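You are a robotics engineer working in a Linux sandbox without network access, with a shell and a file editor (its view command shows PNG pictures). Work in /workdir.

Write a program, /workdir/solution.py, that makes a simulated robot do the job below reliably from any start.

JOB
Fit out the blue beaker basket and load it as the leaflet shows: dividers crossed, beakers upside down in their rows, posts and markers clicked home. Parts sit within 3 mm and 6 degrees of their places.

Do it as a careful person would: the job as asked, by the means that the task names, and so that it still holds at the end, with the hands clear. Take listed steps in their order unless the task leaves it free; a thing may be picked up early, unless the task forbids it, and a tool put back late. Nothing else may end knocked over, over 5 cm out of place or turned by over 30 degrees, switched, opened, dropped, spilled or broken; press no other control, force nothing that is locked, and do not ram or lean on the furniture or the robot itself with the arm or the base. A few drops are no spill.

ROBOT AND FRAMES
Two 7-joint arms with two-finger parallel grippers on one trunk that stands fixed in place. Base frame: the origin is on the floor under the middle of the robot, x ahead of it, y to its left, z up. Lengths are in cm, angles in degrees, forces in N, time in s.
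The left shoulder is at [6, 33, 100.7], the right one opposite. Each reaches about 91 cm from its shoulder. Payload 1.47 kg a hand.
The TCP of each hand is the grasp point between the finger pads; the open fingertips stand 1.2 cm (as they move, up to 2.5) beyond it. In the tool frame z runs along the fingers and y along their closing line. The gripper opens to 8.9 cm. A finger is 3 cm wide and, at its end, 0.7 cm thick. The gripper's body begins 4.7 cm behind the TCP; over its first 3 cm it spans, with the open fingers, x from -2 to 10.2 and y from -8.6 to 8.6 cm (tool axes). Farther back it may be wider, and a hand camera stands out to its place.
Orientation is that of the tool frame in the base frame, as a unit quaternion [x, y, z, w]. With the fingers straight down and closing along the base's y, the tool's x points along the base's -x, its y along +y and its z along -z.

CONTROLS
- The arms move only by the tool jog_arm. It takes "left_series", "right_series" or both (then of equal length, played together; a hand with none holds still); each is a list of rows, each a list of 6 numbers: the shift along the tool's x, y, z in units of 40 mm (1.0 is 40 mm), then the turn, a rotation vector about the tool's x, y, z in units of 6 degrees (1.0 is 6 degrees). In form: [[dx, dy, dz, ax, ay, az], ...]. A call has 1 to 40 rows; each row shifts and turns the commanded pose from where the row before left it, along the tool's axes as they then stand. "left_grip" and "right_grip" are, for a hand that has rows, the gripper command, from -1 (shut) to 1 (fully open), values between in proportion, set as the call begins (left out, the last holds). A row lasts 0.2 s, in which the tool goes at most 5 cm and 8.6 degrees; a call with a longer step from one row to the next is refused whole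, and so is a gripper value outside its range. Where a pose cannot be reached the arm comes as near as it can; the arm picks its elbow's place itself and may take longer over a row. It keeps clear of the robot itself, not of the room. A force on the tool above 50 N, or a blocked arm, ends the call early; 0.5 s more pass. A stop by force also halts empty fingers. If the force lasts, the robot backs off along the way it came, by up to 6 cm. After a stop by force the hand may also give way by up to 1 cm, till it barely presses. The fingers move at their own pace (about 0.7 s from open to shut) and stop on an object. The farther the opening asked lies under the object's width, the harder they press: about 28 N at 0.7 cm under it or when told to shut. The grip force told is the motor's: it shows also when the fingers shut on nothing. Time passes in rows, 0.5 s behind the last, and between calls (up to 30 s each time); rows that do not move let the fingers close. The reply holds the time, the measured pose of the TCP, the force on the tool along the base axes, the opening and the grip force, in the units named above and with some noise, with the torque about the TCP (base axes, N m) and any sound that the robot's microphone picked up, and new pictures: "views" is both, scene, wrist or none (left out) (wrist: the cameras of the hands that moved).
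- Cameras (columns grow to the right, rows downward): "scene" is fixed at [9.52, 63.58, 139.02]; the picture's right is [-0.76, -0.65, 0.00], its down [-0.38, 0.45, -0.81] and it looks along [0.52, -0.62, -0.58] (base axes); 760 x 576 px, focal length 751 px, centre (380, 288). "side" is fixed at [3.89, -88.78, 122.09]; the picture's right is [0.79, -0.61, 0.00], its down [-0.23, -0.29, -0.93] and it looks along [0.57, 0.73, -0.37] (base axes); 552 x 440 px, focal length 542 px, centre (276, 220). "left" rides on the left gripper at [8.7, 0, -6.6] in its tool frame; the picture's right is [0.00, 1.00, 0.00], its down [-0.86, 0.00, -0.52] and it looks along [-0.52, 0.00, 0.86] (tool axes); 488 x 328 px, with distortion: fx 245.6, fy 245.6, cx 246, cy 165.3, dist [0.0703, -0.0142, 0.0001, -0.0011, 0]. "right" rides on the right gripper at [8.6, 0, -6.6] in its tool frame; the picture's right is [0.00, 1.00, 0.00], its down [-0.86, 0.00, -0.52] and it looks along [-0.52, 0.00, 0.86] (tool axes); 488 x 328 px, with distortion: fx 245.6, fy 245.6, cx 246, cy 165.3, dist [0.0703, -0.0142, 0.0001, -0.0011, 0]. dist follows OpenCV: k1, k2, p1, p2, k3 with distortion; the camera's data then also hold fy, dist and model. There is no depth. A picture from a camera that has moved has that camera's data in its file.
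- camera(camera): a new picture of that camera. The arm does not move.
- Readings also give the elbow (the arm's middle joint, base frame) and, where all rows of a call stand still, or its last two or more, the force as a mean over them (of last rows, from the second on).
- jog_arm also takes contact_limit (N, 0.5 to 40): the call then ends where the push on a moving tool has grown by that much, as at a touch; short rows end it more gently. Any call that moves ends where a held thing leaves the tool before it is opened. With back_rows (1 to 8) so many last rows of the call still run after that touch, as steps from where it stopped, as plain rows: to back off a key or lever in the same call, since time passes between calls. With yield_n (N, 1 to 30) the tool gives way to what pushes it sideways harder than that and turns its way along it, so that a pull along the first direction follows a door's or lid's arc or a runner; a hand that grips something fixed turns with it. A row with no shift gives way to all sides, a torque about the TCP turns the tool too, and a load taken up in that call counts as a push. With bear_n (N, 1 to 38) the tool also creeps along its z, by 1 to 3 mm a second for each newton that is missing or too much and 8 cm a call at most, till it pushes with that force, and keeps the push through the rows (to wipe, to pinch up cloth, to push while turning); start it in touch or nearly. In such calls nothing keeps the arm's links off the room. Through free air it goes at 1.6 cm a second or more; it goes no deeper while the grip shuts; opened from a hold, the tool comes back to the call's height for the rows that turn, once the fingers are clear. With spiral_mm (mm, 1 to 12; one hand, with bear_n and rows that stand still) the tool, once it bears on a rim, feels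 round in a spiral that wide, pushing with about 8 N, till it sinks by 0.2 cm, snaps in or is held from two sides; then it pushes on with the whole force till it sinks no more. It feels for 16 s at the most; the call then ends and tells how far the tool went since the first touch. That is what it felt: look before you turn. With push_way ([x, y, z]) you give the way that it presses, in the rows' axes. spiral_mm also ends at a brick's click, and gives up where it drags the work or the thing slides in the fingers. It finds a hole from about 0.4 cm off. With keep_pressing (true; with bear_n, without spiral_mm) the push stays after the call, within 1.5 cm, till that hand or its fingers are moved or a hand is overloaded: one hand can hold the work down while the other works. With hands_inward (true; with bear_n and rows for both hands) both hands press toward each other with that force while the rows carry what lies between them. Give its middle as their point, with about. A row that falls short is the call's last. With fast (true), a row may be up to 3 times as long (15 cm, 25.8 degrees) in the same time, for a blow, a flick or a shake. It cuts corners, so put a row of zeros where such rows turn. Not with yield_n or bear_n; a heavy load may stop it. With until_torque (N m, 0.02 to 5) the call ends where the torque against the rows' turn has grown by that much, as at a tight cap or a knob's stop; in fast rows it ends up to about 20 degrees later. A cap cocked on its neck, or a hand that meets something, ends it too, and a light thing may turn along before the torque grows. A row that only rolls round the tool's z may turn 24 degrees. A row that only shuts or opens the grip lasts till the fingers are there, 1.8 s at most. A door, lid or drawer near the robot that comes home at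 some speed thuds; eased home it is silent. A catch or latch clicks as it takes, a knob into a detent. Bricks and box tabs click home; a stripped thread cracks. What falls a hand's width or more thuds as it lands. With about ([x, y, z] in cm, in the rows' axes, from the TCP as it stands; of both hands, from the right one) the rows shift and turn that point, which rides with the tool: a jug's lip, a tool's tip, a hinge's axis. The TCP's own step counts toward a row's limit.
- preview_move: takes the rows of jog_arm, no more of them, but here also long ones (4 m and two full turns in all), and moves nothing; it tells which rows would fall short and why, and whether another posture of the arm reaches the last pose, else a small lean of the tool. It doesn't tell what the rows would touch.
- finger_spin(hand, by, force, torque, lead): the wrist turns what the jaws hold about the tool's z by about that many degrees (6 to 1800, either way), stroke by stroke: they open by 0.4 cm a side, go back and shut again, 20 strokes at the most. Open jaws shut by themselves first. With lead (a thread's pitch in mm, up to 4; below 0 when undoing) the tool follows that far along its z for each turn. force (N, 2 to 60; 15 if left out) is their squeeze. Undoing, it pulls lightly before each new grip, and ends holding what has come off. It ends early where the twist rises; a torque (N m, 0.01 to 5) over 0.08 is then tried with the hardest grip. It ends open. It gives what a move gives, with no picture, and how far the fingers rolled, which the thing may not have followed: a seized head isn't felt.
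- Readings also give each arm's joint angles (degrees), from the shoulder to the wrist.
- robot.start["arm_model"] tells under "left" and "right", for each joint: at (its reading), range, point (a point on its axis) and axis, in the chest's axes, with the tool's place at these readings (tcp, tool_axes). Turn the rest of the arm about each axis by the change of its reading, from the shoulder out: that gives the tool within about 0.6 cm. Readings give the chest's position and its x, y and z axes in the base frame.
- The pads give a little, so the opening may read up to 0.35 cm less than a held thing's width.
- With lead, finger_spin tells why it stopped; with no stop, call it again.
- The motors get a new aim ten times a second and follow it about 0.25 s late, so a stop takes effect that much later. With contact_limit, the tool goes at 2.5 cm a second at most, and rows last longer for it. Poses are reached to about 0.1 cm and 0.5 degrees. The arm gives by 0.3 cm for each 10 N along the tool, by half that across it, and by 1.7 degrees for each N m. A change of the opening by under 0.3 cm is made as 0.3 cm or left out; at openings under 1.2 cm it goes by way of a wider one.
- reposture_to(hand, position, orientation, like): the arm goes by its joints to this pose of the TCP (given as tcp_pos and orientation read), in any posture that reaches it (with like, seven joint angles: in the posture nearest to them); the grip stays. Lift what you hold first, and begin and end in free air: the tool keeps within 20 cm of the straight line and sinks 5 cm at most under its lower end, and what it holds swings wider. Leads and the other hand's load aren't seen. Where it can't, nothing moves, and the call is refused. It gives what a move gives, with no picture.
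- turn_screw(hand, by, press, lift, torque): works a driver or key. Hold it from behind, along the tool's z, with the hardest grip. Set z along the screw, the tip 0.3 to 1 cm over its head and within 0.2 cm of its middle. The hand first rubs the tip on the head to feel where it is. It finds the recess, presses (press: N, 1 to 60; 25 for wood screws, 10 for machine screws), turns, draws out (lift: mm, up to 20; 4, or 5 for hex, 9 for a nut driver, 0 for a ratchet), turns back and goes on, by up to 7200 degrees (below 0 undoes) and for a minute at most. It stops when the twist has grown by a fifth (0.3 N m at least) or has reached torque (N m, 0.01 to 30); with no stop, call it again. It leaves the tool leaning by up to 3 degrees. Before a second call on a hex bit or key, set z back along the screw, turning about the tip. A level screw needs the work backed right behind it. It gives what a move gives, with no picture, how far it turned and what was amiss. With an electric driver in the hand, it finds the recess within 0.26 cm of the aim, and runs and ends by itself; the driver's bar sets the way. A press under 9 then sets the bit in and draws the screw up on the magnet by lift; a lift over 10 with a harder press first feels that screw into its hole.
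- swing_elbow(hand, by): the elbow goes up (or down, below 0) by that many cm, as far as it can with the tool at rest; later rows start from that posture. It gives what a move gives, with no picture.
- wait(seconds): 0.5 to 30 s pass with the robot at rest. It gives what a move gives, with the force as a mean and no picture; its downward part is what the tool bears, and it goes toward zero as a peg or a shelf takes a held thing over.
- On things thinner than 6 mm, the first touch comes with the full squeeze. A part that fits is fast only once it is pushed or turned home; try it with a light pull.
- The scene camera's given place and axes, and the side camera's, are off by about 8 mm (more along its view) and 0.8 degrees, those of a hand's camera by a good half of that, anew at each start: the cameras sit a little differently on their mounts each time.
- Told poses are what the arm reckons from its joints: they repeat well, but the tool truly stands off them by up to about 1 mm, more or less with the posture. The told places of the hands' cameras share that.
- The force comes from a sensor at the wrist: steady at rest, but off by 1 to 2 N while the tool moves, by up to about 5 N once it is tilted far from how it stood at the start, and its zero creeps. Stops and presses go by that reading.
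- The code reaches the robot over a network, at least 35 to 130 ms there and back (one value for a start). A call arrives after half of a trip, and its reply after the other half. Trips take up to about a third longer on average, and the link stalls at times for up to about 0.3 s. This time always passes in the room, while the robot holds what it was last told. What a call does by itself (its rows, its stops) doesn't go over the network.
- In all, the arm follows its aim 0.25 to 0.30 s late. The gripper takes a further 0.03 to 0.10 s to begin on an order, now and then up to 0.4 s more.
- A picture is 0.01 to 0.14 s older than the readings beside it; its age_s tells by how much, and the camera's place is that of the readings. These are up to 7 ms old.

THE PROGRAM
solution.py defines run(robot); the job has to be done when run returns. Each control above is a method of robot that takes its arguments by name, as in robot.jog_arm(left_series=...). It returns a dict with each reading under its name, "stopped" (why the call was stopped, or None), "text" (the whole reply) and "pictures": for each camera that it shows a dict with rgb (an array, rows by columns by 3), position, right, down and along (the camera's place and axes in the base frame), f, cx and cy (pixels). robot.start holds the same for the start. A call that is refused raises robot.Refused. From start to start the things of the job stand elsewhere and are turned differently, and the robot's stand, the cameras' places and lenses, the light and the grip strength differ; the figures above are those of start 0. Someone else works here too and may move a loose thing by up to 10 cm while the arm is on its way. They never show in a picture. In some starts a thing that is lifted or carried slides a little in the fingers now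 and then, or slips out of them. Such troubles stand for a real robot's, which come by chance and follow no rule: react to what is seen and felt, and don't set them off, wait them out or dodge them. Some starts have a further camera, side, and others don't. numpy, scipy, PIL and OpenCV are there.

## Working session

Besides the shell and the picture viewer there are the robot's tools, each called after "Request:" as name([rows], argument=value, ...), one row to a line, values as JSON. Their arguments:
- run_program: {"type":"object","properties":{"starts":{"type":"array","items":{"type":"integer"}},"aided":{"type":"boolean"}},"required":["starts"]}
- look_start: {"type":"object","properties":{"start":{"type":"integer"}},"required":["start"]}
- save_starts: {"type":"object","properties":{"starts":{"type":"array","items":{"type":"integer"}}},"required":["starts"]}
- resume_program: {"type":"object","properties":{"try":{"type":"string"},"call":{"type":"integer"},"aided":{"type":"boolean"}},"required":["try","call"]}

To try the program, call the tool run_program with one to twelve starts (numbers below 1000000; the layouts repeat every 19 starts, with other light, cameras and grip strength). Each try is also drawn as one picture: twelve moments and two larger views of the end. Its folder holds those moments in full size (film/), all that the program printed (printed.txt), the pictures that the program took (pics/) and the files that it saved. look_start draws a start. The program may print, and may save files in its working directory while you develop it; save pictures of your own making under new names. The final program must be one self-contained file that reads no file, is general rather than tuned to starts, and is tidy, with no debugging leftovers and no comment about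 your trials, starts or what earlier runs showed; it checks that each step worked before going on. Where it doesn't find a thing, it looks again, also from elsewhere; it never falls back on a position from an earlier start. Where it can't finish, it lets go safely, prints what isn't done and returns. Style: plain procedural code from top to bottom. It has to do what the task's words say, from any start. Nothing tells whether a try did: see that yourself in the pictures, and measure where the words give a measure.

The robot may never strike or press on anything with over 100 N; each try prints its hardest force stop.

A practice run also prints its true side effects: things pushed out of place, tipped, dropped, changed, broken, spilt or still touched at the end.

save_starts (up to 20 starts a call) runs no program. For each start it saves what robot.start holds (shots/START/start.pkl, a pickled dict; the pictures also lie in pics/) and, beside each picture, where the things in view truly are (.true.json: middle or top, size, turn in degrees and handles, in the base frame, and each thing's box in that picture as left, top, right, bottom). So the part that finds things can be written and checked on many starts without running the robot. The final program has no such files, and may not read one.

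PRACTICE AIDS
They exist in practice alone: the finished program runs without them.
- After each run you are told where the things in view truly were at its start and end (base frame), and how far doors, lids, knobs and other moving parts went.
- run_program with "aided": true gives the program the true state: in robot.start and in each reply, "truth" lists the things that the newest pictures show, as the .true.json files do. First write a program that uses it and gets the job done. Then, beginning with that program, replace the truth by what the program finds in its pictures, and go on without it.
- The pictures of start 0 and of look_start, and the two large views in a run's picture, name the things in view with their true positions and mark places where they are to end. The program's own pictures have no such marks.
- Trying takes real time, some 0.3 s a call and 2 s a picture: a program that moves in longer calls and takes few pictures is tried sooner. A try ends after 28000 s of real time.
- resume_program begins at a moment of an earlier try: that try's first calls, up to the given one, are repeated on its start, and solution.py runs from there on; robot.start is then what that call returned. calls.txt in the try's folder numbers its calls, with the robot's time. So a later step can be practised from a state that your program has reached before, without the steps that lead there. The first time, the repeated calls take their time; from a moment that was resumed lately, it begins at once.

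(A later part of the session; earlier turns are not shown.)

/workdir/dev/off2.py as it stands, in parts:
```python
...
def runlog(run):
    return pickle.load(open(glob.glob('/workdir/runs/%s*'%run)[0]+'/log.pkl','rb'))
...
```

```bash
cd /workdir && cat src/g_work.py dev/rec.py dev/off2.py dev/off.py dev/u4.py dev/p1.py dev/mk.sh dev/tr.sh dev/sn.py dev/lg.py
```

```text
# ---------------------------------------------------------------- taking and placing

def holds(job, hand):
    """Whether the fingers are as far apart as the held thing is wide."""
    width = GRIPS[family(job["held"][hand]["kind"])]["width"]
    return max(0.15, width - 0.6) < opening(job, hand) < width + 0.9


def take(job, plan):
    """Check that a thing is where it was seen, grip it and lift it. Tells what went wrong, or None."""
    hand, thing = plan["hand"], plan["thing"]
    style = GRIPS[family(thing["kind"])]
    thing["pose"] = thing["pose"] @ plan["start"]
    if thing["kind"] not in DIVIDERS or hand == "left":
        park(job, other(hand))
    set_fingers(job, hand, style["open"])
    trouble = travel(job, hand, raised(thing["pose"] @ plan["grip"], APPROACH))
    if trouble:
        return trouble
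    before = thing["pose"]
    spread = (0.3, 0.3, 0, 0, 0, 1.0 if thing["kind"] in DIVIDERS else 0)
    match = fit(thing, [snap(job, hand)], job["things"], spread, (8, 5, 3, 2))
    if match < 0.4 or np.linalg.norm(thing["pose"][:3, 3] - before[:3, 3]) > 0.6:
        return "moved"
    grip = thing["pose"] @ plan["grip"]
    if glide(job, hand, [raised(grip, 3.0), grip], 0.5, contact_limit=5):
        glide(job, hand, [raised(grip, APPROACH)])
        return "moved"
    miss = as_step(inverse(tool(job, hand)) @ grip)
    set_fingers(job, hand, 0)
    thing["in hand"] = nudge(miss * (1, 0, 1, 0, 1, 0)) @ inverse(plan["grip"])
    job["held"][hand] = thing
    if thing["kind"] == "post":
        thing["shape"] = SHAPES["post"] + POST_PEG
    if holds(job, hand):
        glide(job, hand, [raised(grip, 3.0)], 0.8)
    if holds(job, hand):
        return None
    let_go(job, hand)
    return "lost"


def let_go(job, hand):
    """Open the fingers and draw them straight up."""
    thing = job["held"][hand]
    job["held"][hand] = None
    thing["shape"] = SHAPES[thing["kind"]]
    set_fingers(job, hand, GRIPS[family(thing["kind"])]["open"])
    glide(job, hand, [raised(job["aim"][hand], 4.0)], 1.2)


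def lead(job, hand, pose, step, limit):
    """Lead the held thing to a pose, or until it touches. Tells why it stopped short, or None."""
    return glide(job, hand, [pose @ inverse(job["held"][hand]["in hand"])], step, contact_limit=limit)


def height_over(job, hand, goal):
    return job["held"][hand]["pose"][2, 3] - goal[2, 3]


def ease_off(job, hand):
    """Stop pressing down."""
    if np.linalg.norm(force(job, hand)) > 4:
        glide(job, hand, [tool(job, hand)], 0.5)


def seat_beaker(job, hand, goal):
    if not lead(job, hand, raised(goal, 1.2), 0.5, 4):
        lead(job, hand, raised(goal, -0.6), 0.2, 3)
    return height_over(job, hand, goal) < 0.6


def seat_divider(job, hand, goal):
    """A white divider has square corners and little play: one corner goes into its groove first and up to the wall."""
    rim = WALL_TOP - FLOOR
    if job["held"][hand]["kind"] == "white divider":
        way = np.sign(goal[1, 0] * (goal[0, 3] - job["basket"]["pose"][0, 3]))
        corner = shift(12.03 * way)
        tilt = corner @ turn("y", 3 * way) @ inverse(corner)
        for rise in (rim + 0.8, rim - 0.7):
            if lead(job, hand, goal @ shift(-0.2 * way, 0, rise) @ tilt, 0.4, 4):
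                return False
        lead(job, hand, goal @ shift(0.2 * way, 0, rim - 0.7) @ tilt, 0.1, 4)
        goal = goal @ shift(0.1 * way)
        if lead(job, hand, raised(goal, rim - 0.7), 0.15, 4):
            return False
    if not lead(job, hand, raised(goal, 0.8), 0.3, 7):
        lead(job, hand, raised(goal, -0.5), 0.15, 5)
    return height_over(job, hand, goal) < 0.35


def click_home(job, hand, goal):
    """Set a post into its socket or a marker onto its stud, and push until it snaps."""
    job["heard"] = ""
    lead(job, hand, raised(goal, 0.3), 0.25, 10)
    if height_over(job, hand, goal) > 0.95:
        down = (-tool(job, hand)[2, :3]).tolist()
        jog(job, hand, [[0.0] * 6] * 3, bear_n=10, spiral_mm=5, push_way=down)
        job["aim"][hand] = tool(job, hand)
    if "snap" not in job["heard"] and height_over(job, hand, goal) < 0.95:
        glide(job, hand, [raised(job["aim"][hand], -2.6)], 0.2, contact_limit=28)
    return "snap" in job["heard"]


def look_before_placing(job, hand):
    """Measure the basket, and how the held thing sits in the fingers. Tells what is amiss, or None."""
    thing = job["held"][hand]
    pictures = [snap(job, hand)]
    if not follow_basket(job, pictures):
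        return "basket moved"
    if thing["kind"] in DIVIDERS:
        side = -1 if hand == "right" else 1
        go_and_face(job, other(hand), job["basket"]["pose"][:3, 3] + (0, 0, 7), 38, 50 * side, 20)
        pictures.append(watch(job, other(hand)))
    fit(thing, pictures, job["things"], (0.3, 0.03, 0.5, 0.3, 2.0, 0.3), (10, 6, 3, 2), tool(job, hand))
    thing["in hand"] = inverse(tool(job, hand)) @ thing["pose"]
    return None


def watch(job, hand):
    """A picture of the other hand's work, with the camera's pose told by the basket in it."""
    picture = snap(job, hand)
    picture["own"].append(new_thing("hand", tool(job, other(hand)), PALM + finger_shape(opening(job, other(hand)))))
    basket = dict(job["basket"])
    if fit(basket, [picture], without(job["things"], job["basket"]), (0.2, 0.2, 0.2, 0.2, 0.2, 0.2)) > 0.5:
        picture["pose"] = job["basket"]["pose"] @ inverse(basket["pose"]) @ picture["pose"]
    return picture


def put(job, plan, place):
    """Take the held thing to its place and seat it there. Tells what went wrong, or None."""
    hand, thing = plan["hand"], plan["thing"]
    seat = {"divider": seat_divider, "beaker": seat_beaker}.get(family(thing["kind"]), click_home)
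    hover = GRIPS[family(thing["kind"])]["hover"]
    trouble = None
    for attempt in range(5):
        above = raised(job["basket"]["pose"] @ place["pose"] @ plan["end"], hover) @ inverse(thing["in hand"])
        trouble = glide(job, hand, [above], 1.0) if trouble == "not seated" else travel(job, hand, above)
        if not holds(job, hand):
            let_go(job, hand)
            return "lost"
        trouble = trouble or look_before_placing(job, hand)
        if trouble == "basket moved":
            find_basket_again(job, look_about(job, {other(hand): OVERVIEWS[other(hand)]}))
            park(job, other(hand))
        elif not trouble:
            seated = seat(job, hand, job["basket"]["pose"] @ place["pose"] @ plan["end"])
            ease_off(job, hand)
            if seated:
                let_go(job, hand)
                place["thing"] = thing
                return None
            trouble = "not seated"
    return trouble


def fill(job, place):
    """Bring a part of the right kind to a place. Tells whether that worked."""
    for attempt in range(6):
        choices = loose(job, place["kind"])
        goal = job["basket"]["pose"] @ place["pose"]
        hands = ("right",) if place["kind"] in DIVIDERS and attempt < 3 else HANDS
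        plan = plan_move(job, choices, goal, job["things"], hands) if choices else None
        trouble = (take(job, plan) or put(job, plan, place)) if plan else "not found"
        if not trouble:
            return True
        print(f"{place['kind']}: {trouble}")
        if plan and job["held"][plan["hand"]] is not None:
            return False
        look_again(job, 20 * (attempt % 3))
    return False


def run(robot):
    job = {"robot": robot, "readings": dict(robot.start), "heard": "", "balance": {}, "things": [],
           "held": dict.fromkeys(HANDS), "places": places()}
    job["aim"] = {hand: tool(job, hand) for hand in HANDS}
    job["mount"] = {hand: inverse(tool(job, hand)) @ told_pose(robot.start["pictures"][hand]) for hand in HANDS}
    job["shoulder"] = {hand: np.add(robot.start["chest position"], robot.start["arm_model"][hand]["point"][1]) for hand in HANDS}
    if survey(job):
        for place in job["places"]:
            if not fill(job, place):
                break
        look_about(job, OVERVIEWS)
    for hand in HANDS:
        park(job, hand)
    missing = [place["kind"] for place in job["places"] if place["thing"] is None]
    print("Not done: " + ", ".join(missing) if missing else "The basket is fitted out and loaded.")


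# ---- development wrapper
import pickle as _pickle, time as _time, sys as _sys, traceback as _tb
np.set_printoptions(suppress=True, linewidth=250, precision=2)
_LOG = []; _S = {'n': 0, 'job': None, 'truth': None, 'clock': 0}; _SNAPS = []
_TR = open('trace.txt', 'w')
def _t(*a): print('[%d %.0fs]' % (_S['n'], _S['clock']), *a, file=_TR, flush=True)
class _Rec:
    def __init__(self, robot):
        self._r = robot; self.start = robot.start; self.Refused = robot.Refused
    def __getattr__(self, name):
        fn = getattr(self._r, name)
        def call(**kw):
            try:
                r = fn(**kw)
            except self.Refused as e:
                _t('   REFUSED', name, e); raise
            _S['n'] += 1
            _S['clock'] = r.get('clock', _S['clock'])
            if r.get('pictures'): _S['truth'] = r.get('truth')
            _LOG.append((name, kw, {k: v for k, v in r.items() if k != 'pictures'}))
            odd = {k: v for k, v in r.items() if v is not None and not k.startswith(('left_', 'right_', 'chest', 'pictures', 'truth', 'text', 'right joints', 'left joints', 'clock', 'every row', 'stopped in', 'taken'))}
            if 'as much as was asked' in str(odd.get('stopped')): odd.pop('stopped')
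            if 'stopped' in odd: odd['stopped'] = odd['stopped'].split('hand): ')[-1].split('; the commanded')[0]
            if odd: _t('   !', name, {k: str(v)[:170] for k, v in odd.items()})
            return r
        return call
def _wrap(name, after, before=None):
    fn = globals()[name]
    def w(*a, **k):
        pre = before(*a, **k) if before else None
        r = fn(*a, **k); after(r, pre, _sys._getframe(1).f_code.co_name, *a, **k); return r
    globals()[name] = w
def _true(thing):
    k = {'basket': 'beaker basket', 'post': 'stacking post'}.get(thing['kind'], thing['kind'])
    c = [t for t in _S['truth'] or [] if t['name'] == k]
    if not c: return ''
    m = apply(thing['pose'], (-0.35, 0, 2.2) if k == 'beaker basket' else (0, 0, HEIGHT[thing['kind']] / 2))
    t = min(c, key=lambda t: np.linalg.norm(m - t['centre']))
    return 'vs true %s tilt %s' % (m - t['centre'], t['tilt']) if np.linalg.norm(m - t['centre']) < 3.5 or k != 'stacking post' else ''
def _fit(r, pre, who, thing, pictures, things, spread, reaches=None, frame=None):
    if who in ('basket_in', '<listcomp>', 'search', 'find_scenery'): return
    f = shift(*apply(pre, middle(thing))) if frame is None else frame
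    _t('  fit', who, thing['kind'], 'q %.2f' % r, as_step(inverse(f) @ thing['pose'] @ inverse(pre) @ f), _true(thing) if thing['kind'] != 'fingers' else '')
_wrap('fit', _fit, lambda thing, *a, **k: thing['pose'])
_wrap('quality', lambda r, p, who, *a: _t('  rim %.2f' % r) if who == 'follow_basket' else None)
_wrap('calibrate', lambda r, *a: _t('calibrate', r[0][:3, 3], round(heading(r[0]), 2), 'mismatch %.1f' % r[1]))
_wrap('search', lambda r, p, who, job, kind, pics, n, *a: _t('search', kind, n, *[t['pose'][:3, 3].round(1) for t in r]))
def _plan(r, p, who, job, ch, goal, *a):
    _t('PLAN', ch[0]['kind'], None if r is None else '%s pitch %d yaw %d->%d cost %.1f from %s' % (r['hand'], round(np.degrees(np.arcsin(r['grip'][0, 2]))), round(heading(r['thing']['pose'] @ r['start'] @ r['grip'])), round(heading(goal @ r['end'] @ r['grip'])), r['cost'], r['thing']['pose'][:3, 3].round(1)))
_wrap('plan_move', _plan)
def _glide(r, p, who, job, hand, poses, *a, **k):
    e = as_step(tool(job, hand) @ inverse(poses[-1])); e[:3] = tool(job, hand)[:3, 3] - poses[-1][:3, 3]
    if k or r or np.abs(e[:3]).max() > 0.3:
        _t('  glide', who, hand[0], k.get('contact_limit', ''), 'STOP' if r else '', 'err', e, 'F', force(job, hand), 'T', np.array(job['readings'][hand + '_wrist_torque']), 'w', opening(job, hand))
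_wrap('glide', _glide)
for _n in ('seat_beaker', 'seat_divider', 'click_home'):
    _wrap(_n, lambda r, p, who, job, hand, goal: _t(' SEAT', r, 'off', job['held'][hand]['pose'][:3, 3] - goal[:3, 3], 'F', force(job, hand), job['heard'].replace('None', '').split()[-2:]))
_wrap('travel', lambda r, p, who, job, hand, goal: _t('  travel', who, hand, r, goal[:3, 3]) if r else None)
_wrap('go_and_face', lambda r, p, who, job, hand, *a: _t('  NO VIEW', hand, a) if not r else None)
_wrap('set_fingers', lambda r, p, who, job, hand, w: _t('  grip', r, job['readings'][hand + '_grasp_force']) if w == 0 else None)
for _n in ('take', 'put'):
    _wrap(_n, lambda r, p, who, *a, n=_n: _t(' TROUBLE', n, r) if r else None)
def _snap(r, p, who, job, camera):
    _S['job'] = job
    _SNAPS.append({'n': _S['n'], 'who': who, 'camera': camera, 'truth': _S['truth'], 'picture': {k: (np.clip(v + .5, 0, 255).astype(np.uint8) if k == 'raw' else v) for k, v in r.items() if k not in ('rgb', 'own')},
                   'width': {h: opening(job, h) for h in HANDS}, 'tools': {h: tool(job, h) for h in HANDS}, 'mount': dict(job['mount']), 'balance': dict(job['balance']),
                   'things': [(t['kind'], t['pose'], any(t is h for h in job['held'].values()), any(t is q['thing'] for q in job['places'])) for t in job['things'] if t['kind'] != 'stand']})
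    _t('  pic', len(_SNAPS) - 1, camera, who)
_wrap('snap', _snap)
_run = run
def run(robot):
    t, w = _time.process_time(), _time.time()
    try:
        _run(_Rec(robot))
    except Exception:
        print(_tb.format_exc()[-700:])
    finally:
        print('cpu', round(_time.process_time() - t), 'real', round(_time.time() - w), 'calls', _S['n'], 'pics', len(_SNAPS))
        _pickle.dump((robot.start, _LOG, _SNAPS), open('log.pkl', 'wb'))
exec(open('dev/off.py').read())
def runlog(run):
    return pickle.load(open(glob.glob('/workdir/runs/%s*'%run)[0]+'/log.pkl','rb'))
def restore(L,i):
    """job and picture as at snap i"""
    s,l,sn=L; e=sn[i]
    job={'readings':dict(s),'held':{h:None for h in HANDS},'balance':e['balance'],'mount':e['mount'],'heard':'','places':places()}
    for n,k,r in l[:e['n']]: job['readings'].update(r)
    job['shoulder']={h:np.array(s["chest position"]) + s["arm_model"][h]["point"][1] for h in HANDS}
    job['aim']={h:tool(job,h) for h in HANDS}
    job['things']=[]
    for kind,pose,held,placed in e['things']:
        t=new_thing(kind,pose,standing_shape(kind) if kind=='post' and not held and lean(pose)<8 else None); job['things'].append(t)
        if kind=='basket': job['basket']=t; job['level']=pose[2,3]; job['centre']=pose[:3,3]
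        if kind=='table': job['table']=t
        if placed: next(p for p in job['places'] if p['kind']==kind and p['thing'] is None)['thing']=t
        if held:
            h=min(HANDS,key=lambda h:np.linalg.norm(tool(job,h)[:3,3]-pose[:3,3])); job['held'][h]=t; t['in hand']=inverse(tool(job,h))@pose
    return job,picture_at(L,i,job)
def picture_at(L,i,job):
    e=L[2][i]; p=dict(e['picture']); p['raw']=p['raw'].astype(np.float32)
    p['own']=[new_thing('fingers',p['tool'],finger_shape(e['width'][p['camera']]))] if 'tool' in p else []
    develop(job,p); p['truth']=e['truth']; return p
def at_call(L,n): return next(i for i,e in enumerate(L[2]) if e['n']>=n)
import sys,glob,pickle,time,os
os.chdir('/workdir')
for f in sorted(x[:-3] for x in os.listdir('src') if x.endswith('.py')): exec(compile(open(f'src/{f}.py').read(),f'src/{f}.py','exec'))
np.set_printoptions(suppress=True,linewidth=200,precision=2)
RUNS=sorted(glob.glob('runs/00[56]_*'))
def load(d):
    s,l=pickle.load(open(d+'/log.pkl','rb'))
    job={'readings':dict(s),'things':[],'held':{h:None for h in HANDS},'balance':{},'heard':'','start':s}
    job['mount']={h:inverse(tool(job,h))@told_pose(s['pictures'][h]) for h in HANDS}
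    job['shoulder']={h:np.array(s["chest position"]) + s["arm_model"][h]["point"][1] for h in HANDS}
    job['first']=[new_picture(job,c,p) for c,p in s['pictures'].items()]
    pics=[]
    for n,k,r in l:
        job['readings'].update(r)
        for c,p in (r.get('pictures') or {}).items():
            pics.append(new_picture(job,c,p)); pics[-1]['truth']=r.get('truth')
    return job,pics,s['truth']
def true_things(truth):
    out=[]
    for t in truth:
        k={'beaker basket':'basket','stacking post':'post'}.get(t['name'],t['name'])
        p=shift(t['centre'][0],t['centre'][1],t['foot_top_z'][0])@turn('z',t['yaw']+(90 if k=='basket' else 0))
        if k=='basket': p=p@shift(.35)
        out.append(new_thing(k,p))
    return out
def px(picture,X):
    flat=flatten(apply(inverse(picture['pose']),X)); k1,k2,p1,p2,k3=picture['dist']; x,y=flat.T; r=x*x+y*y; g=1+r*(k1+r*(k2+r*k3))
    return np.c_[x*g+2*p1*x*y+p2*(r+2*x*x),y*g+p1*(r+2*y*y)+2*p2*x*y]*picture['focal']+picture['centre']
def overlay(picture,things,allthings=None,S=2,meas=True):
    im=cv2.resize(np.clip(picture['rgb'],0,255).astype(np.uint8),None,fx=S,fy=S,interpolation=cv2.INTER_CUBIC)
    for t in things:
        if t['kind']=='wall': continue
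        if t['kind']=='fingers':
            P=outline(t,{**picture,'own':[]},[])[0]; g=np.ones(len(P)); off=0*g
        else: P,N,off,g=measure(t,picture,allthings or things,2)
        for (u,v),o,q in zip((px(picture,P)+.5)*S-.5,off,g):
            cv2.circle(im,(int(round(u)),int(round(v))),0 if S<3 else 1,(0,255,0) if q>.25 and abs(o)<1 else (255,255,0) if q>.25 else (255,0,255),-1)
    return im
def show(ims,cols,name='v/a.png',rot=True):
    ims=[np.ascontiguousarray(i[::-1,::-1,::-1] if rot else i[:,:,::-1]) for i in ims]
    while len(ims)%cols: ims.append(np.zeros_like(ims[0]))
    cv2.imwrite(name,np.vstack([np.hstack(ims[k:k+cols]) for k in range(0,len(ims),cols)]))
exec(open('dev/off2.py').read())
def stats(t,truth):
    k={'post':'stacking post'}.get(t['kind'],t['kind']); m=apply(t['pose'],(0,0,HEIGHT[t['kind']]/2))
    c=[x for x in truth if x['name']==k]
    if not c: return ''
    x=min(c,key=lambda x:np.linalg.norm(m-x['centre'])); return 'err %s lean %.0f/%s'%(m-x['centre'],lean(t['pose']),x['tilt'])
if __name__=='__main__':
  for run,kind,idx in (('008_start30','white divider',range(15,24)),('008_start37','yellow divider',range(21,30)),('008_start35','post',range(-13,-4))):
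    L=runlog(run); job,_=restore(L,idx[0]); pics=[picture_at(L,i,job) for i in idx]; truth=sum([p['truth'] or [] for p in pics],[])
    job['things']=without(job['things'],*loose(job))
    t=time.time()
    for k in BEAKERS+('post',)+DIVIDERS[::-1]+MARKERS:
        n=sum(p['kind']==k and p['thing'] is None for p in job['places'])
        if n and k!=kind: search(job,k,pics,n)
    print(run,len(job['things']),'%.0fs'%(time.time()-t)); t=time.time()
    T=search_fallen(job,kind,pics); print('%.0fs'%(time.time()-t))
    for m,th in T[:5]: print('  %.2f'%m,th['pose'][:3,3],stats(th,truth))
exec(open('dev/off.py').read())
import json
def world(n):
    s=pickle.load(open(f'shots/{n}/start.pkl','rb')); truth=[]
    for f in glob.glob(f'shots/{n}/pics/*.true.json'):
        j=json.load(open(f)); j=j if isinstance(j,list) else j.get('things',j.get('truth'))
        for t in j:
            if 'centre' in t and not any(t['name']==u['name'] and t['centre']==u['centre'] for u in truth): truth.append(t)
    T=[t for t in true_things([t for t in truth if t['name'] in ('beaker basket','stacking post')+BEAKERS+DIVIDERS])]
    B=[t for t in T if t['kind']=='basket'][0]
    nom=np.round((B['pose'][:2,3]-(2.15,0))/5)*5+(2.15,0)
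    tb=shift(nom[0]-21.85,nom[1]+44,74)
    P=sorted([t for t in T if t['kind']=='post'],key=lambda t:-t['pose'][1,3])
    d=P[0]['pose'][:3,0]*-4.2
    T=[t for t in T if t['kind']!='post']+[new_thing('post',shift(*(P[0]['pose'][:3,3]+k*d))) for k in range(4)]
    T+=[new_thing('table',tb),new_thing('wall',tb),new_thing('leaflet',tb@shift(24.9,-59.7,0))]
    f=f'dev/things_start{n}.pkl'
    if os.path.exists(f): T+=[new_thing(k,p) for k,p,_ in pickle.load(open(f,'rb')) if k in MARKERS]
    job={'readings':dict(s),'things':T,'held':{h:None for h in HANDS}}
    job['shoulder']={h:np.array(s["chest position"]) + s["arm_model"][h]["point"][1] for h in HANDS}
    job['aim']={h:park_pose(job,h,r) for h,r in zip(HANDS,(50,300))}
    job['readings']['left_joint angles']=[0]*6+[-130]; job['readings']['right_joint angles']=[0]*6+[-120]
    return job,B
def desc(job,plan):
    if plan is None: return 'NONE'
    g=plan['grip']; return '%s%d/%d/%d:%.1f'%(plan['hand'][0],round(np.degrees(np.arcsin(g[0,2]))),round(heading(plan['thing']['pose']@plan['start']@g)),round(heading(goal@plan['end']@g)),plan['cost'])
if __name__=='__main__':
  for n in map(int,sys.argv[1:]):
    job,B=world(n); out=[]; t=time.time()
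    for pl in places():
        ch=[t for t in job['things'] if t['kind']==pl['kind'] and 'done' not in t]
        if not ch: out.append('-'); continue
        goal=B['pose']@pl['pose']; plan=plan_move(job,ch,goal,job['things']); out.append(desc(job,plan))
        th=plan['thing'] if plan else ch[0]
        if family(th['kind']) in STANDS: job['things'].append(new_thing('stand',th['pose'] if th['kind'] in DIVIDERS else shift(*th['pose'][:3,3]),STANDS[family(th['kind'])]))
        th['pose']=goal; th['done']=1
    print(n,B['pose'][:2,3],'%.0fs'%(time.time()-t),' '.join(out[:4]),'|',' '.join(out[4:13]),'|',' '.join(out[13:]),flush=True)
#!/bin/bash
cd /workdir; cat src/*.py dev/rec.py > solution.py; python -c "import ast;ast.parse(open('solution.py').read())" && python -m pyflakes solution.py 2>/dev/null; wc -l solution.py
#!/bin/bash
# tr.sh run [from [to]] : compact trace
sed 's/  */ /g; s/\[ /[/g; s/ \]/]/g; s/look_before_placing/lbp/g; s/follow_basket //; s/\b0\.\([0-9]\)/.\1/g' /workdir/runs/$1*/trace.txt | awk -v a=${2:-0} -v b=${3:-99999} '{n=substr($1,2)+0; if(n>=a && n<=b) print}' | cut -c1-200
import sys,pickle,glob,cv2,numpy as np
# sn.py run "[idx]" cols scale
out=[]
for a in sys.argv[3:]:
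    run,idx=a.split(':'); d=glob.glob('/workdir/runs/%s*'%run)[0]
    s,l,sn=pickle.load(open(d+'/log.pkl','rb'))
    for i in eval('['+idx+']'):
        im=cv2.resize(sn[i]['picture']['raw'][::-1,::-1,::-1],(int(488*float(sys.argv[2])),int(328*float(sys.argv[2]))),interpolation=cv2.INTER_CUBIC)
        cv2.putText(im,'%s %d c%d'%(run[9:],i,sn[i]['n']),(4,14),0,.45,(0,255,255),1); out.append(im)
c=int(sys.argv[1])
while len(out)%c: out.append(np.zeros_like(out[0]))
cv2.imwrite('/workdir/v/a.png',np.vstack([np.hstack(out[k:k+c]) for k in range(0,len(out),c)]))
import sys,pickle,glob,numpy as np
d=glob.glob('/workdir/runs/%s*'%sys.argv[1])[0]
s,l,sn=pickle.load(open(d+'/log.pkl','rb'))
for i in eval(sys.argv[2]):
    n,k,r=l[i-1]
    h='left' if 'left_series' in k or k.get('hand')=='left' or k.get('camera')=='left' else 'right'
    rows=k.get(h+'_series')
    print(i,n,h[0],len(rows) if rows else '',np.round(rows[0],2).tolist() if rows else '',r.get('clock'),r.get(h+'_tcp_pos'),r.get(h+'_width'),r.get(h+'_grasp_force'),r.get(h+'_ft_force'),(r['stopped'] or '')[:60],r.get('heard',''))
```

View /workdir/start0/pics/000_scene.png

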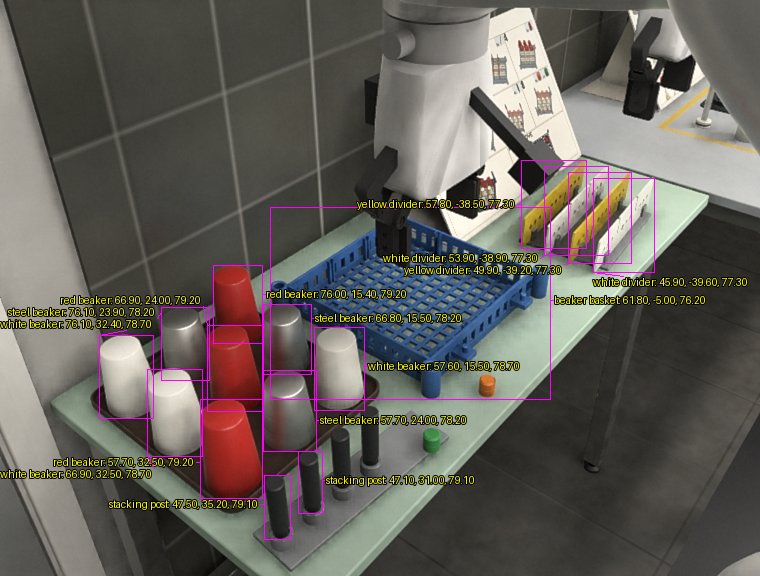

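```bash
cd /workdir && ls runs; for r in 008_start30 008_start35 008_start37; do echo == $r; cat runs/$r*/printed.txt | head -20; dev/tr.sh $r | grep -n -E "PLAN|left the tool|TROUBLE|thud" | cut -c1-150 | head -40; done
```

```text
002_start17
003_start0
004_start0
005_start11
005_start18
006_start1
006_start10
006_start12
006_start13
006_start16
006_start17
006_start5
006_start6
007_start13
008_start19
008_start20
008_start24
008_start30
008_start35
008_start37
009_start0
== 008_start30
white divider: lost
white divider: not found
white divider: not found
white divider: moved
white divider: not found
white divider: lost
Not done: white divider, yellow divider, yellow divider, red beaker, red beaker, red beaker, white beaker, white beaker, white beaker, steel beaker, steel beaker, steel beaker, post, post, post, post, orange marker, green marker
cpu 83 real 535 calls 380 pics 71
28:[44 61s] PLAN white divider right pitch -15 yaw -99->-90 cost 1.0 from [59.4 -37.3 74.6]
46:[68 113s] PLAN white divider right pitch 0 yaw -99->-90 cost .1 from [51.5 -36.2 74.6]
51:[79 127s] ! jog_arm {'stopped': 'the held thing left the tool'}
53:[79 127s] travel put right stopped in row 3 (right hand): the held thing left the tool; the commanded pose is now the measured one [63.11 .01 87.1]
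54:[81 129s] TROUBLE put lost
118:[180 298s] PLAN white divider right pitch 0 yaw 81->90 cost .2 from [55.1 -36.9 74.6]
121:[185 314s] TROUBLE take moved
221:[282 417s] PLAN white divider left pitch 0 yaw 90->90 cost .1 from [45.1 26.2 74.6]
226:[293 441s] TROUBLE take lost
== 008_start35
white divider: lost
yellow divider: lost
post: lost
post: lost
post: not found
post: not found
post: not found
post: not found
post: not found
post: not found
Not done: post, post, orange marker, green marker
cpu 132 real 1167 calls 793 pics 157
28:[43 58s] PLAN white divider right pitch 0 yaw -107->-90 cost .2 from [44.8 -45.9 74.6]
33:[53 82s] ! jog_arm {'stopped': 'the held thing left the tool'}
35:[53 82s] travel put right stopped in row 1 (right hand): the held thing left the tool; the commanded pose is now the measured one [56.08 -9.89 87.0
36:[55 84s] TROUBLE put lost
58:[88 128s] PLAN white divider right pitch 0 yaw -107->-90 cost .2 from [37.2 -43.6 74.6]
76:[112 175s] PLAN white divider right pitch 0 yaw -107->-90 cost .1 from [44.8 -45.9 74.6]
105:[146 215s] PLAN yellow divider right pitch 0 yaw -107->0 cost .3 from [41. -44.8 74.6]
119:[167 244s] PLAN yellow divider right pitch 0 yaw -107->0 cost .3 from [48.7 -47.1 74.6]
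124:[176 257s] ! jog_arm {'stopped': 'the held thing left the tool'}
126:[178 259s] TROUBLE take lost
148:[214 313s] PLAN yellow divider right pitch 0 yaw -107->0 cost .3 from [48.4 -47.2 74.6]
162:[234 355s] PLAN red beaker left pitch -15 yaw 170->140 cost .5 from [57.6 19.6 74.4]
174:[252 388s] PLAN red beaker left pitch -5 yaw 180->150 cost .0 from [48.4 28.1 74.4]
186:[267 414s] PLAN red beaker left pitch 5 yaw 50->40 cost .2 from [66.9 11. 74.4]
198:[283 440s] PLAN white beaker right pitch 0 yaw 10->-20 cost .4 from [48.4 11. 74.4]
210:[302 475s] PLAN white beaker left pitch 0 yaw 60->20 cost .4 from [57.6 28.1 74.4]
222:[320 506s] PLAN white beaker left pitch 5 yaw 50->20 cost .6 from [66.8 28.1 74.4]
234:[336 533s] PLAN steel beaker left pitch 5 yaw 60->30 cost 1.6 from [57.6 11. 74.4]
246:[354 564s] PLAN steel beaker left pitch 0 yaw 60->30 cost 1.9 from [48.4 19.6 74.4]
258:[372 593s] PLAN steel beaker left pitch -15 yaw 120->140 cost 2.2 from [66.9 19.6 74.4]
270:[389 623s] PLAN post right pitch 25 yaw 0->-80 cost 1.7 from [37.7 29.7 74.6]
293:[432 707s] ! jog_arm {'stopped': 'the held thing left the tool', 'heard': 'thud'}
295:[432 707s] travel put right stopped in row 10 (right hand): the held thing left the tool; the commanded pose is now the measured one [65.17 -21.91
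296:[434 710s] TROUBLE put lost
313:[466 755s] PLAN post right pitch 25 yaw 0->-80 cost 1.9 from [37.7 25.3 74.6]
330:[496 811s] ! jog_arm {'stopped': 'the held thing left the tool', 'heard': 'thud'}
332:[496 811s] travel park right stopped in row 13 (right hand): the held thing left the tool; the commanded pose is now the measured one [33. -47.01 
340:[510 839s] TROUBLE put lost
357:[541 881s] PLAN post right pitch 25 yaw -50->-90 cost 1.5 from [37.7 21.1 74.6]
371:[559 916s] PLAN post left pitch 0 yaw 40->40 cost .0 from [37.7 16.9 74.6]
385:[579 950s] PLAN post None
402:[613 1007s] PLAN post None
419:[644 1059s] PLAN post None
436:[677 1118s] PLAN post None
453:[709 1178s] PLAN post None
471:[741 1230s] PLAN post None
== 008_start37
yellow divider: lost
yellow divider: moved
yellow divider: not found
yellow divider: not found
yellow divider: not found
yellow divider: not found
Not done: yellow divider, red beaker, red beaker, red beaker, white beaker, white beaker, white beaker, steel beaker, steel beaker, steel beaker, post, post, post, post, orange marker, green marker
cpu 67 real 562 calls 346 pics 80
28:[43 58s] PLAN white divider right pitch 0 yaw -84->-90 cost .2 from [36.8 -39.9 74.6]
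46:[67 108s] PLAN white divider right pitch -10 yaw -85->-90 cost .8 from [28.9 -40.7 74.6]
64:[92 141s] PLAN yellow divider right pitch 0 yaw -84->0 cost .2 from [40.8 -39.5 74.6]
79:[113 170s] PLAN yellow divider right pitch 0 yaw -84->0 cost .2 from [32.8 -40.3 74.6]
84:[125 184s] ! jog_arm {'stopped': 'the held thing left the tool'}
86:[125 184s] travel put right stopped in row 1 (right hand): the held thing left the tool; the commanded pose is now the measured one [41.25 -.15 87.
87:[127 187s] TROUBLE put lost
108:[161 238s] PLAN yellow divider right pitch 0 yaw -82->0 cost .1 from [34.7 -40.2 74.6]
111:[166 249s] TROUBLE take moved
```

```bash
cd /workdir && dev/tr.sh 008_start20 | sed -n 30,110p | cut -c1-170
```

```text
[48 76s] fit take white divider q .87 [.02 .01 0. 0. 0. -.44] vs true [.03 -.01 .01] tilt 0
[49 79s] glide take r 5 err [-.01 -.1 -.02 -.02 .16 .1] F [-.2 .1 -.1] T [-.04 -.03 0.] w 2.16
[50 80s] grip .28 20.1
[56 88s] pic 12 right lbp
[56 88s] fit basket q .84 [.03 .06 0. 0. 0. .02] vs true [0. .01 .01] tilt 0
[56 88s] rim .68
[59 97s] pic 13 left watch
[59 97s] fit watch basket q .89 [-.1 .02 -.14 .1 .01 0.] vs true [-.1 .03 -.13] tilt 0
[59 97s] fit lbp white divider q .81 [-.01 .01 -.09 .08 -.04 .15] vs true [.06 -.01 .05] tilt 0
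[60 98s] glide lead r 4 err [-.12 -.05 -.14 -.22 -.17 .11] F [0. 0. -.3] T [-.01 -.02 -.01] w .28
[61 100s] glide lead r 4 err [-.08 -.05 -.19 -.22 -.01 .02] F [.5 -.2 -.4] T [-.01 -.01 -.04] w .28
[62 102s] glide lead r 4 err [-.1 -.14 -.17 -.39 -.17 .03] F [.1 -2. .3] T [-.01 -.07 -.05] w .28
[63 103s] glide lead r 4 err [-.07 -.06 -.17 -.14 .16 .11] F [-.2 0. -.2] T [.05 -.02 -.03] w .28
[64 106s] glide lead r 7 err [-.05 -.04 -.17 -.22 .08 .27] F [0. .1 -.5] T [.02 -.02 0.] w .28
[65 108s] glide lead r 5 STOP err [-.04 -.04 .6 -.22 .08 .27] F [0. -.2 .1] T [.01 -.01 0.] w .28
[65 108s] SEAT True off [-.05 .04 .1] F [0. -.2 .1] []
[67 111s] PLAN white divider right pitch 0 yaw -75->-90 cost .2 from [41.2 -36.7 74.6]
[73 117s] pic 14 right take
[73 117s] fit take white divider q .91 [.08 -.13 0. 0. 0. -.32] vs true [.04 -.24 .01] tilt 0
[74 120s] glide take r 5 err [-.14 .02 -.03 -.02 .16 -.16] F [.2 .1 .1] T [-.03 .02 0.] w 2.21
[75 121s] grip .28 19.6
[81 129s] pic 15 right lbp
[81 129s] fit basket q .78 [.02 .11 0. 0. 0. .17] vs true [.02 .02 .01] tilt 0
[81 129s] rim .64
[84 130s] pic 16 left watch
[84 130s] fit watch basket q .87 [-.15 .03 -.15 .14 .05 -.01] vs true [-.13 .06 -.14] tilt 0
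[84 130s] fit lbp white divider q .67 [.29 .04 -.09 .04 .14 .17] vs true [.02 .04 .03] tilt 0
[85 132s] glide lead r 4 err [-.01 -.03 -.06 .04 -.11 -.41] F [.2 -.2 -.4] T [.03 .02 0.] w .28
[86 133s] glide lead r 4 err [-.03 -.09 -.05 .04 -.11 -.25] F [.4 -.2 -.1] T [.02 .01 .01] w .28
[87 135s] glide lead r 4 err [-.07 .01 .04 .12 -.2 -.25] F [.4 2. .5] T [.04 .04 .02] w .28
[88 137s] glide lead r 4 err [-.09 -.07 -.06 -.12 -.04 -.17] F [0. -2. -.2] T [-.05 -.03 .01] w .28
[89 139s] glide lead r 7 err [-.07 -.08 .04 .04 -.04 -.17] F [.2 -.3 -.1] T [0. -.01 0.] w .28
[90 142s] glide lead r 5 STOP err [-.07 -.06 .57 .04 .12 -.17] F [-.1 -.3 .2] T [.06 -.01 0.] w .28
[90 142s] SEAT True off [-.09 -.16 .07] F [-.1 -.3 .2] []
[92 144s] PLAN yellow divider right pitch 0 yaw -75->0 cost .2 from [45.1 -35.6 74.6]
[98 150s] pic 17 right take
[98 150s] fit take yellow divider q .88 [-.12 -.03 0. 0. 0. -.88] vs true [.03 0. .01] tilt 0
[99 153s] glide take r 5 err [.03 .03 -.08 .16 .02 .03] F [0. 0. -.2] T [-.01 0. 0.] w 2.21
[100 155s] grip .28 19.6
[106 163s] pic 18 right lbp
[106 163s] fit basket q .90 [-.12 -.21 0. 0. 0. .16] vs true [-0. .01 .01] tilt 0
[106 163s] rim .79
[109 164s] pic 19 left watch
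[109 164s] fit watch basket q .85 [-.11 -.05 -.09 .06 .06 -.05] vs true [-.12 -.04 -.08] tilt 0
[109 164s] fit lbp yellow divider q .89 [.1 .04 -.04 .01 -.4 0.] vs true [-.09 -.01 .07] tilt 0
[110 167s] glide lead r 7 STOP err [.01 .23 3.19 .1 -.1 -.23] F [-.3 -.5 .4] T [.01 .06 -.02] w .28
[110 167s] SEAT False off [.02 .24 3.99] F [-.3 -.5 .4] []
[112 169s] pic 20 right lbp
[112 169s] fit basket q .88 [-.01 -.05 0. 0. 0. .04] vs true [-.02 -.04 .01] tilt 0
[112 169s] rim .77
[115 170s] pic 21 left watch
[115 170s] fit watch basket q .85 [-.09 .01 -.1 .06 .06 -.1] vs true [-.11 -.04 -.09] tilt 0
[115 170s] fit lbp yellow divider q .88 [0. -0. -.03 .09 .31 -.06] vs true [-.04 -.04 .12] tilt 1
[116 175s] glide lead r 7 err [-.02 .01 -.06 -.32 .21 .24] F [.1 .2 -.4] T [.04 .04 -.05] w .28
[117 177s] glide lead r 5 STOP err [-.02 .03 .65 -.32 -.36 .13] F [0. -.2 -.2] T [.04 -.01 -.02] w .28
[117 177s] SEAT True off [.01 -0. .14] F [0. -.2 -.2] []
[119 180s] PLAN yellow divider right pitch 0 yaw -75->0 cost .2 from [52.8 -33.5 74.6]
[125 186s] pic 22 right take
[125 186s] fit take yellow divider q .90 [-.03 -.09 0. 0. 0. -.73] vs true [.05 .04 .02] tilt 0
[126 189s] glide take r 5 err [.1 -.1 -.07 .21 .27 .26] F [.1 0. .1] T [-.01 .01 -.01] w 2.21
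[127 190s] grip .32 20.5
[133 198s] pic 23 right lbp
[133 198s] fit basket q .80 [.06 .03 0. 0. 0. -.03] vs true [.04 -.01 .01] tilt 0
[133 198s] rim .71
[136 200s] pic 24 left watch
[136 200s] fit watch basket q .87 [-.14 -.03 -.1 .05 .06 -.05] vs true [-.1 -.04 -.09] tilt 0
[136 200s] fit lbp yellow divider q .91 [-.01 .02 -.08 -.05 .12 -.02] vs true [.01 .01 .15] tilt 0
[137 205s] glide lead r 7 err [-.09 -.05 -.02 .28 .3 .01] F [.4 -.1 -.2] T [.02 .04 0.] w .28
[138 207s] glide lead r 5 STOP err [-.03 -.04 .59 .4 .19 .24] F [.3 .1 .7] T [0. .02 -.02] w .28
[138 207s] SEAT True off [-.05 0. .09] F [.3 .1 .7] []
[140 210s] PLAN red beaker left pitch 10 yaw -30->-60 cost .3 from [61.7 28.9 74.4]
[148 221s] pic 25 left take
[148 221s] fit take red beaker q .83 [-.05 -.01 0. 0. 0. -0.] vs true [.01 .05 -.04] tilt 180
[149 224s] glide take l 5 err [-.05 -.19 -.02 -.46 .13 -.26] F [1. -.4 .8] T [.07 .17 -.02] w 6.39
[150 226s] grip 4.88 22.7
[155 232s] pic 26 left lbp
[155 232s] fit basket q .75 [-.08 .2 0. 0. 0. .07] vs true [-.04 .18 .01] tilt 0
[155 232s] rim .75
[155 232s] fit lbp red beaker q .50 [.08 .01 -.03 -.15 -.18 .02] vs true [-.02 .18 -.06] tilt 180
[156 237s] glide lead l 4 err [-.24 -.28 .28 -.71 .05 -.38] F [.6 -.2 .5] T [.05 .12 -.02] w 4.88
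[157 240s] glide lead l 3 STOP err [-.11 -.03 .67 .08 .25 -.46] F [.7 -.3 1.1] T [.09 .18 -.03] w 4.88
```

```bash
cd /workdir && for r in 008_start20 008_start24; do dev/tr.sh $r | awk '/PLAN post/{f=1} f' | grep -v -E "pic |rim |glide take|grip |fit take" | sed 's/ T \[.*w / w /; s/vs true/T/' | cut -c1-150 | head -44; echo; done; python - <<'E'
exec(open('dev/off2.py').read())
L=runlog('008_start30'); print([t for t in L[2][20]['truth'] if 'divider' in t['name']][:2])
E
```

```text
[288 459s] PLAN post left pitch 25 yaw -60->-60 cost 1.5 from [42.8 39.6 74.6]
[301 478s] fit basket q .63 [.04 .02 0. 0. 0. .06] T [-.01 .04 .01] tilt 0
[301 478s] fit lbp post q .73 [-.09 0. -.08 -.04 1.2 .02] T [-.01 .02 .13] tilt 0
[302 482s] glide lead l 10 STOP err [.01 -.08 1.96 .44 .35 -.02] F [1. -.4 1.4] w 1.89
[303 501s] ! jog_arm {'the left tool went since the first touch': '[-.61, .12, -.15]'}
[304 504s] ! jog_arm {'heard': 'snap'}
[304 504s] glide click_home l 28 err [.1 -.01 1.17 -.51 -.7 -.19] F [-2.9 -3.8 23.9] w 1.89
[304 504s] SEAT True off [-.36 -.15 -1.35] F [-2.9 -3.8 23.9] ['snap']
[307 508s] glide let_go l err [.14 .75 -.82 .76 .04 .37] F [1.4 -.4 1.4] w 3.08
[307 508s] PLAN post left pitch 0 yaw -70->-80 cost .0 from [42.7 26.9 74.6]
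[320 525s] fit basket q .80 [-.31 .1 0. 0. 0. -.77] T [-.12 .04 .01] tilt 0
[320 525s] fit lbp post q .77 [.13 0. -.12 .06 .22 -0.] 
[321 529s] glide lead l 10 err [-0. -.02 -.02 .26 .09 -.17] F [1.3 1.8 .7] w 1.89
[322 533s] ! jog_arm {'heard': 'snap'}
[322 533s] glide click_home l 28 err [.11 -.12 1.47 -.05 -.1 -.42] F [-6.1 1.2 21.4] w 1.89
[322 533s] SEAT True off [.12 -.12 -.83] F [-6.1 1.2 21.4] ['snap']
[325 537s] PLAN post left pitch 0 yaw -70->-120 cost .0 from [42.7 31.1 74.6]
[337 553s] fit basket q .75 [.11 -.06 0. 0. 0. -.04] T [-.01 -.02 .01] tilt 0
[337 553s] fit lbp post q .83 [.1 .01 -.08 -.12 .59 -0.] 
[338 557s] glide lead l 10 err [-.06 -.01 -.04 .11 .13 -.14] F [.8 .1 .3] w 1.89
[339 560s] ! jog_arm {'heard': 'snap'}
[339 560s] glide click_home l 28 err [.08 -.09 1.4 -.51 .3 -.14] F [-4.1 3.7 22.3] w 1.91
[339 560s] SEAT True off [.03 -.17 -.9] F [-4.1 3.7 22.3] ['snap']
[342 564s] PLAN post left pitch 0 yaw -70->-101 cost .0 from [42.8 35.3 74.6]
[354 580s] fit basket q .85 [-.06 .06 0. 0. 0. .14] T [-.07 .04 .01] tilt 0
[354 580s] fit lbp post q .85 [-.04 .01 .04 -.31 1.06 .01] T [-.01 -.03 0.] tilt 1
[355 584s] glide lead l 10 err [-.05 .01 .12 .13 .06 -.01] F [2.8 -.8 .5] w 1.89
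[356 587s] ! jog_arm {'heard': 'snap'}
[356 587s] glide click_home l 28 err [.03 -.11 1.18 .05 -.01 -.17] F [-5.1 -.4 24.7] w 1.89
[356 587s] SEAT True off [.03 -.1 -1.12] F [-5.1 -.4 24.7] ['snap']
[359 591s] PLAN orange marker right pitch 0 yaw 10->0 cost 2.4 from [37.6 2.1 73.9]
[364 614s] glide travel r err [.04 -.1 -.41 -.37 .31 -.19] F [-.4 -.6 -.1] w 3.2
[374 625s] fit basket q .85 [-.05 -.04 0. 0. 0. .22] T [-.01 .01 .01] tilt 0
[374 625s] fit lbp orange marker q .82 [.01 .01 -.04 -.04 .17 -.01] 
[375 628s] glide lead r 10 err [.02 -.01 .01 .27 .18 .06] F [-.1 -.3 -.2] w 2.0
[376 632s] ! jog_arm {'heard': 'snap'}
[376 632s] glide click_home r 28 STOP err [.15 -.04 1.17 -.07 -.97 -.62] F [.4 .1 .1] w 1.96
[376 632s] SEAT True off [.21 -.05 -1.12] F [.4 .1 .1] ['snap']
[378 635s] PLAN green marker right pitch 10 yaw 20->0 cost 2.7 from [37. 25.3 73.9]
[382 659s] glide travel r err [-.35 -.01 .19 .31 1.19 .69] F [-.3 -.1 -.2] w 3.24
[392 671s] fit basket q .83 [-0. -.01 0. 0. 0. .04] T [-.02 -.01 .01] tilt 0
[392 671s] fit lbp green marker q .80 [-.13 .01 .09 -.05 -.18 -.01] 
[393 675s] glide lead r 10 err [.13 -.04 -.01 -.29 -.28 .12] F [0. -.2 0.] w 1.96
[394 679s] ! jog_arm {'heard': 'snap'}

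[295 488s] PLAN post right pitch -10 yaw 100->72 cost .5 from [43. 16.9 74.6]
[301 502s] glide travel r err [.03 -.08 -.49 -.5 -.06 .03] F [-.3 .1 -.2] w 3.12
[311 515s] fit basket q .72 [.07 .05 0. 0. 0. .17] T [-.02 .07 .01] tilt 0
[311 515s] fit lbp post q .79 [.02 .01 .12 -.04 .18 -0.] 
[312 519s] glide lead r 10 err [-.05 -.07 .01 -.09 .04 -.35] F [-.3 0. -.4] w 1.88
[313 522s] ! jog_arm {'heard': 'snap'}
[313 522s] glide click_home r 28 STOP err [-.02 -.05 1.95 0. .1 -.35] F [-.4 .1 -6.6] w 1.84
[313 522s] SEAT True off [-.04 -.05 -.35] F [-.4 .1 -6.6] ['snap']
[316 526s] glide let_go r err [-.03 -.01 .41 0. -0. 0.] F [-.3 .2 -.3] w 3.08
[316 526s] PLAN post left pitch 0 yaw 110->102 cost .1 from [43.2 21.1 74.6]
[331 548s] fit basket q .50 [-.13 -.14 0. 0. 0. -.31] T [-.16 .03 .01] tilt 0
[331 548s] fit lbp post q .82 [-.09 -.02 .01 .4 .97 -0.] 
[332 552s] glide lead l 10 err [-.12 .02 -.12 .22 .3 -.05] F [2.3 1.1 -.7] w 1.92
[333 555s] ! jog_arm {'heard': 'snap'}
[333 555s] glide click_home l 28 err [.04 -.19 1.59 -.36 -.41 -.05] F [-1.9 2.6 18.9] w 1.88
[333 555s] SEAT True off [.1 -.25 -.71] F [-1.9 2.6 18.9] ['snap']
[336 559s] PLAN post left pitch 0 yaw 110->61 cost .0 from [43.3 25.3 74.6]
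[348 575s] fit basket q .88 [-0. .01 0. 0. 0. .35] T [-.06 .03 .01] tilt 0
[348 575s] fit lbp post q .80 [-.08 -.01 -.02 .35 1.06 -.01] T [-.05 .04 -.01] tilt 1
[349 579s] glide lead l 10 err [-.23 .07 .03 -.29 .34 -.24] F [0. .5 .2] w 1.92
[350 582s] ! jog_arm {'heard': 'snap'}
[350 582s] glide click_home l 28 err [-.19 -.17 1.72 -.78 .04 -.08] F [-4. 6.2 22.4] w 1.88
[350 582s] SEAT True off [-.19 -.3 -.57] F [-4. 6.2 22.4] ['snap']
[353 586s] PLAN post left pitch 0 yaw 110->72 cost .0 from [43.4 29.5 74.6]
[365 601s] fit basket q .82 [-.14 -.06 0. 0. 0. -.41] T [-.1 -.02 .01] tilt 0
[365 601s] fit lbp post q .82 [.11 -.01 -.1 .41 .25 -.01] T [-.02 -.12 .1] tilt 0
[366 605s] glide lead l 10 err [-.05 .04 -.02 -.3 .28 .18] F [2. -1.4 .6] w 1.88
[367 609s] ! jog_arm {'heard': 'snap'}
[367 609s] glide click_home l 28 err [-.01 -.13 1.01 -.01 .07 -.14] F [-5.9 3.5 23.5] w 1.88
[367 609s] SEAT True off [-.02 -.13 -1.29] F [-5.9 3.5 23.5] ['snap']
[370 612s] PLAN orange marker left pitch 5 yaw 10->1 cost 2.5 from [36.5 5.5 73.9]
[384 640s] fit basket q .83 [.05 .04 0. 0. 0. .11] T [-.05 .02 .01] tilt 0
[384 640s] fit lbp orange marker q .80 [-.05 -0. .06 .02 .09 0.] 
[385 644s] glide lead l 10 err [-.06 .1 -.04 -.07 .22 -.18] F [.8 -1.6 .1] w 2.0
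[386 647s] ! jog_arm {'heard': 'snap'}
[386 647s] glide click_home l 28 STOP err [.04 .11 1.97 -.2 -.24 .27] F [1.2 -.2 1.] w 1.96
[386 647s] SEAT True off [.05 .1 -.33] F [1.2 -.2 1.] ['snap']
[388 649s] PLAN green marker left pitch 5 yaw 20->2 cost 2.5 from [37.7 13.5 74.]
[402 678s] fit basket q .84 [-.04 .02 0. 0. 0. -.11] T [.01 -.06 .01] tilt 0
[402 678s] fit lbp green marker q .82 [-.07 .01 .1 -.05 -.15 -.01] 
[403 682s] glide lead l 10 STOP err [.04 -.05 .44 .35 -.01 -.27] F [-.1 .9 .6] w 2.0
[404 685s] ! jog_arm {'heard': 'snap'}
[404 685s] glide click_home l 28 err [.1 0. .91 -.01 .11 .23] F [-4. 8. 20.] w 1.96
[404 685s] SEAT True off [.13 -.03 -.95] F [-4. 8. 20.] ['snap']

[{'name': 'yellow divider', 'centre': [63.3, -37.9, 77.3], 'size': [24.1, 0.3, 5.4], 'yaw': -99.0, 'tilt': 0, 'foot_top_z': [74.6, 80.0]}, {'name': 'white divider', 'centre': [71.1, 0.3, 77.2], 'size': [24.1, 0.3, 5.4], 'yaw': -90.0, 'tilt': 0, 'foot_top_z': [74.5, 79.9]}]
```

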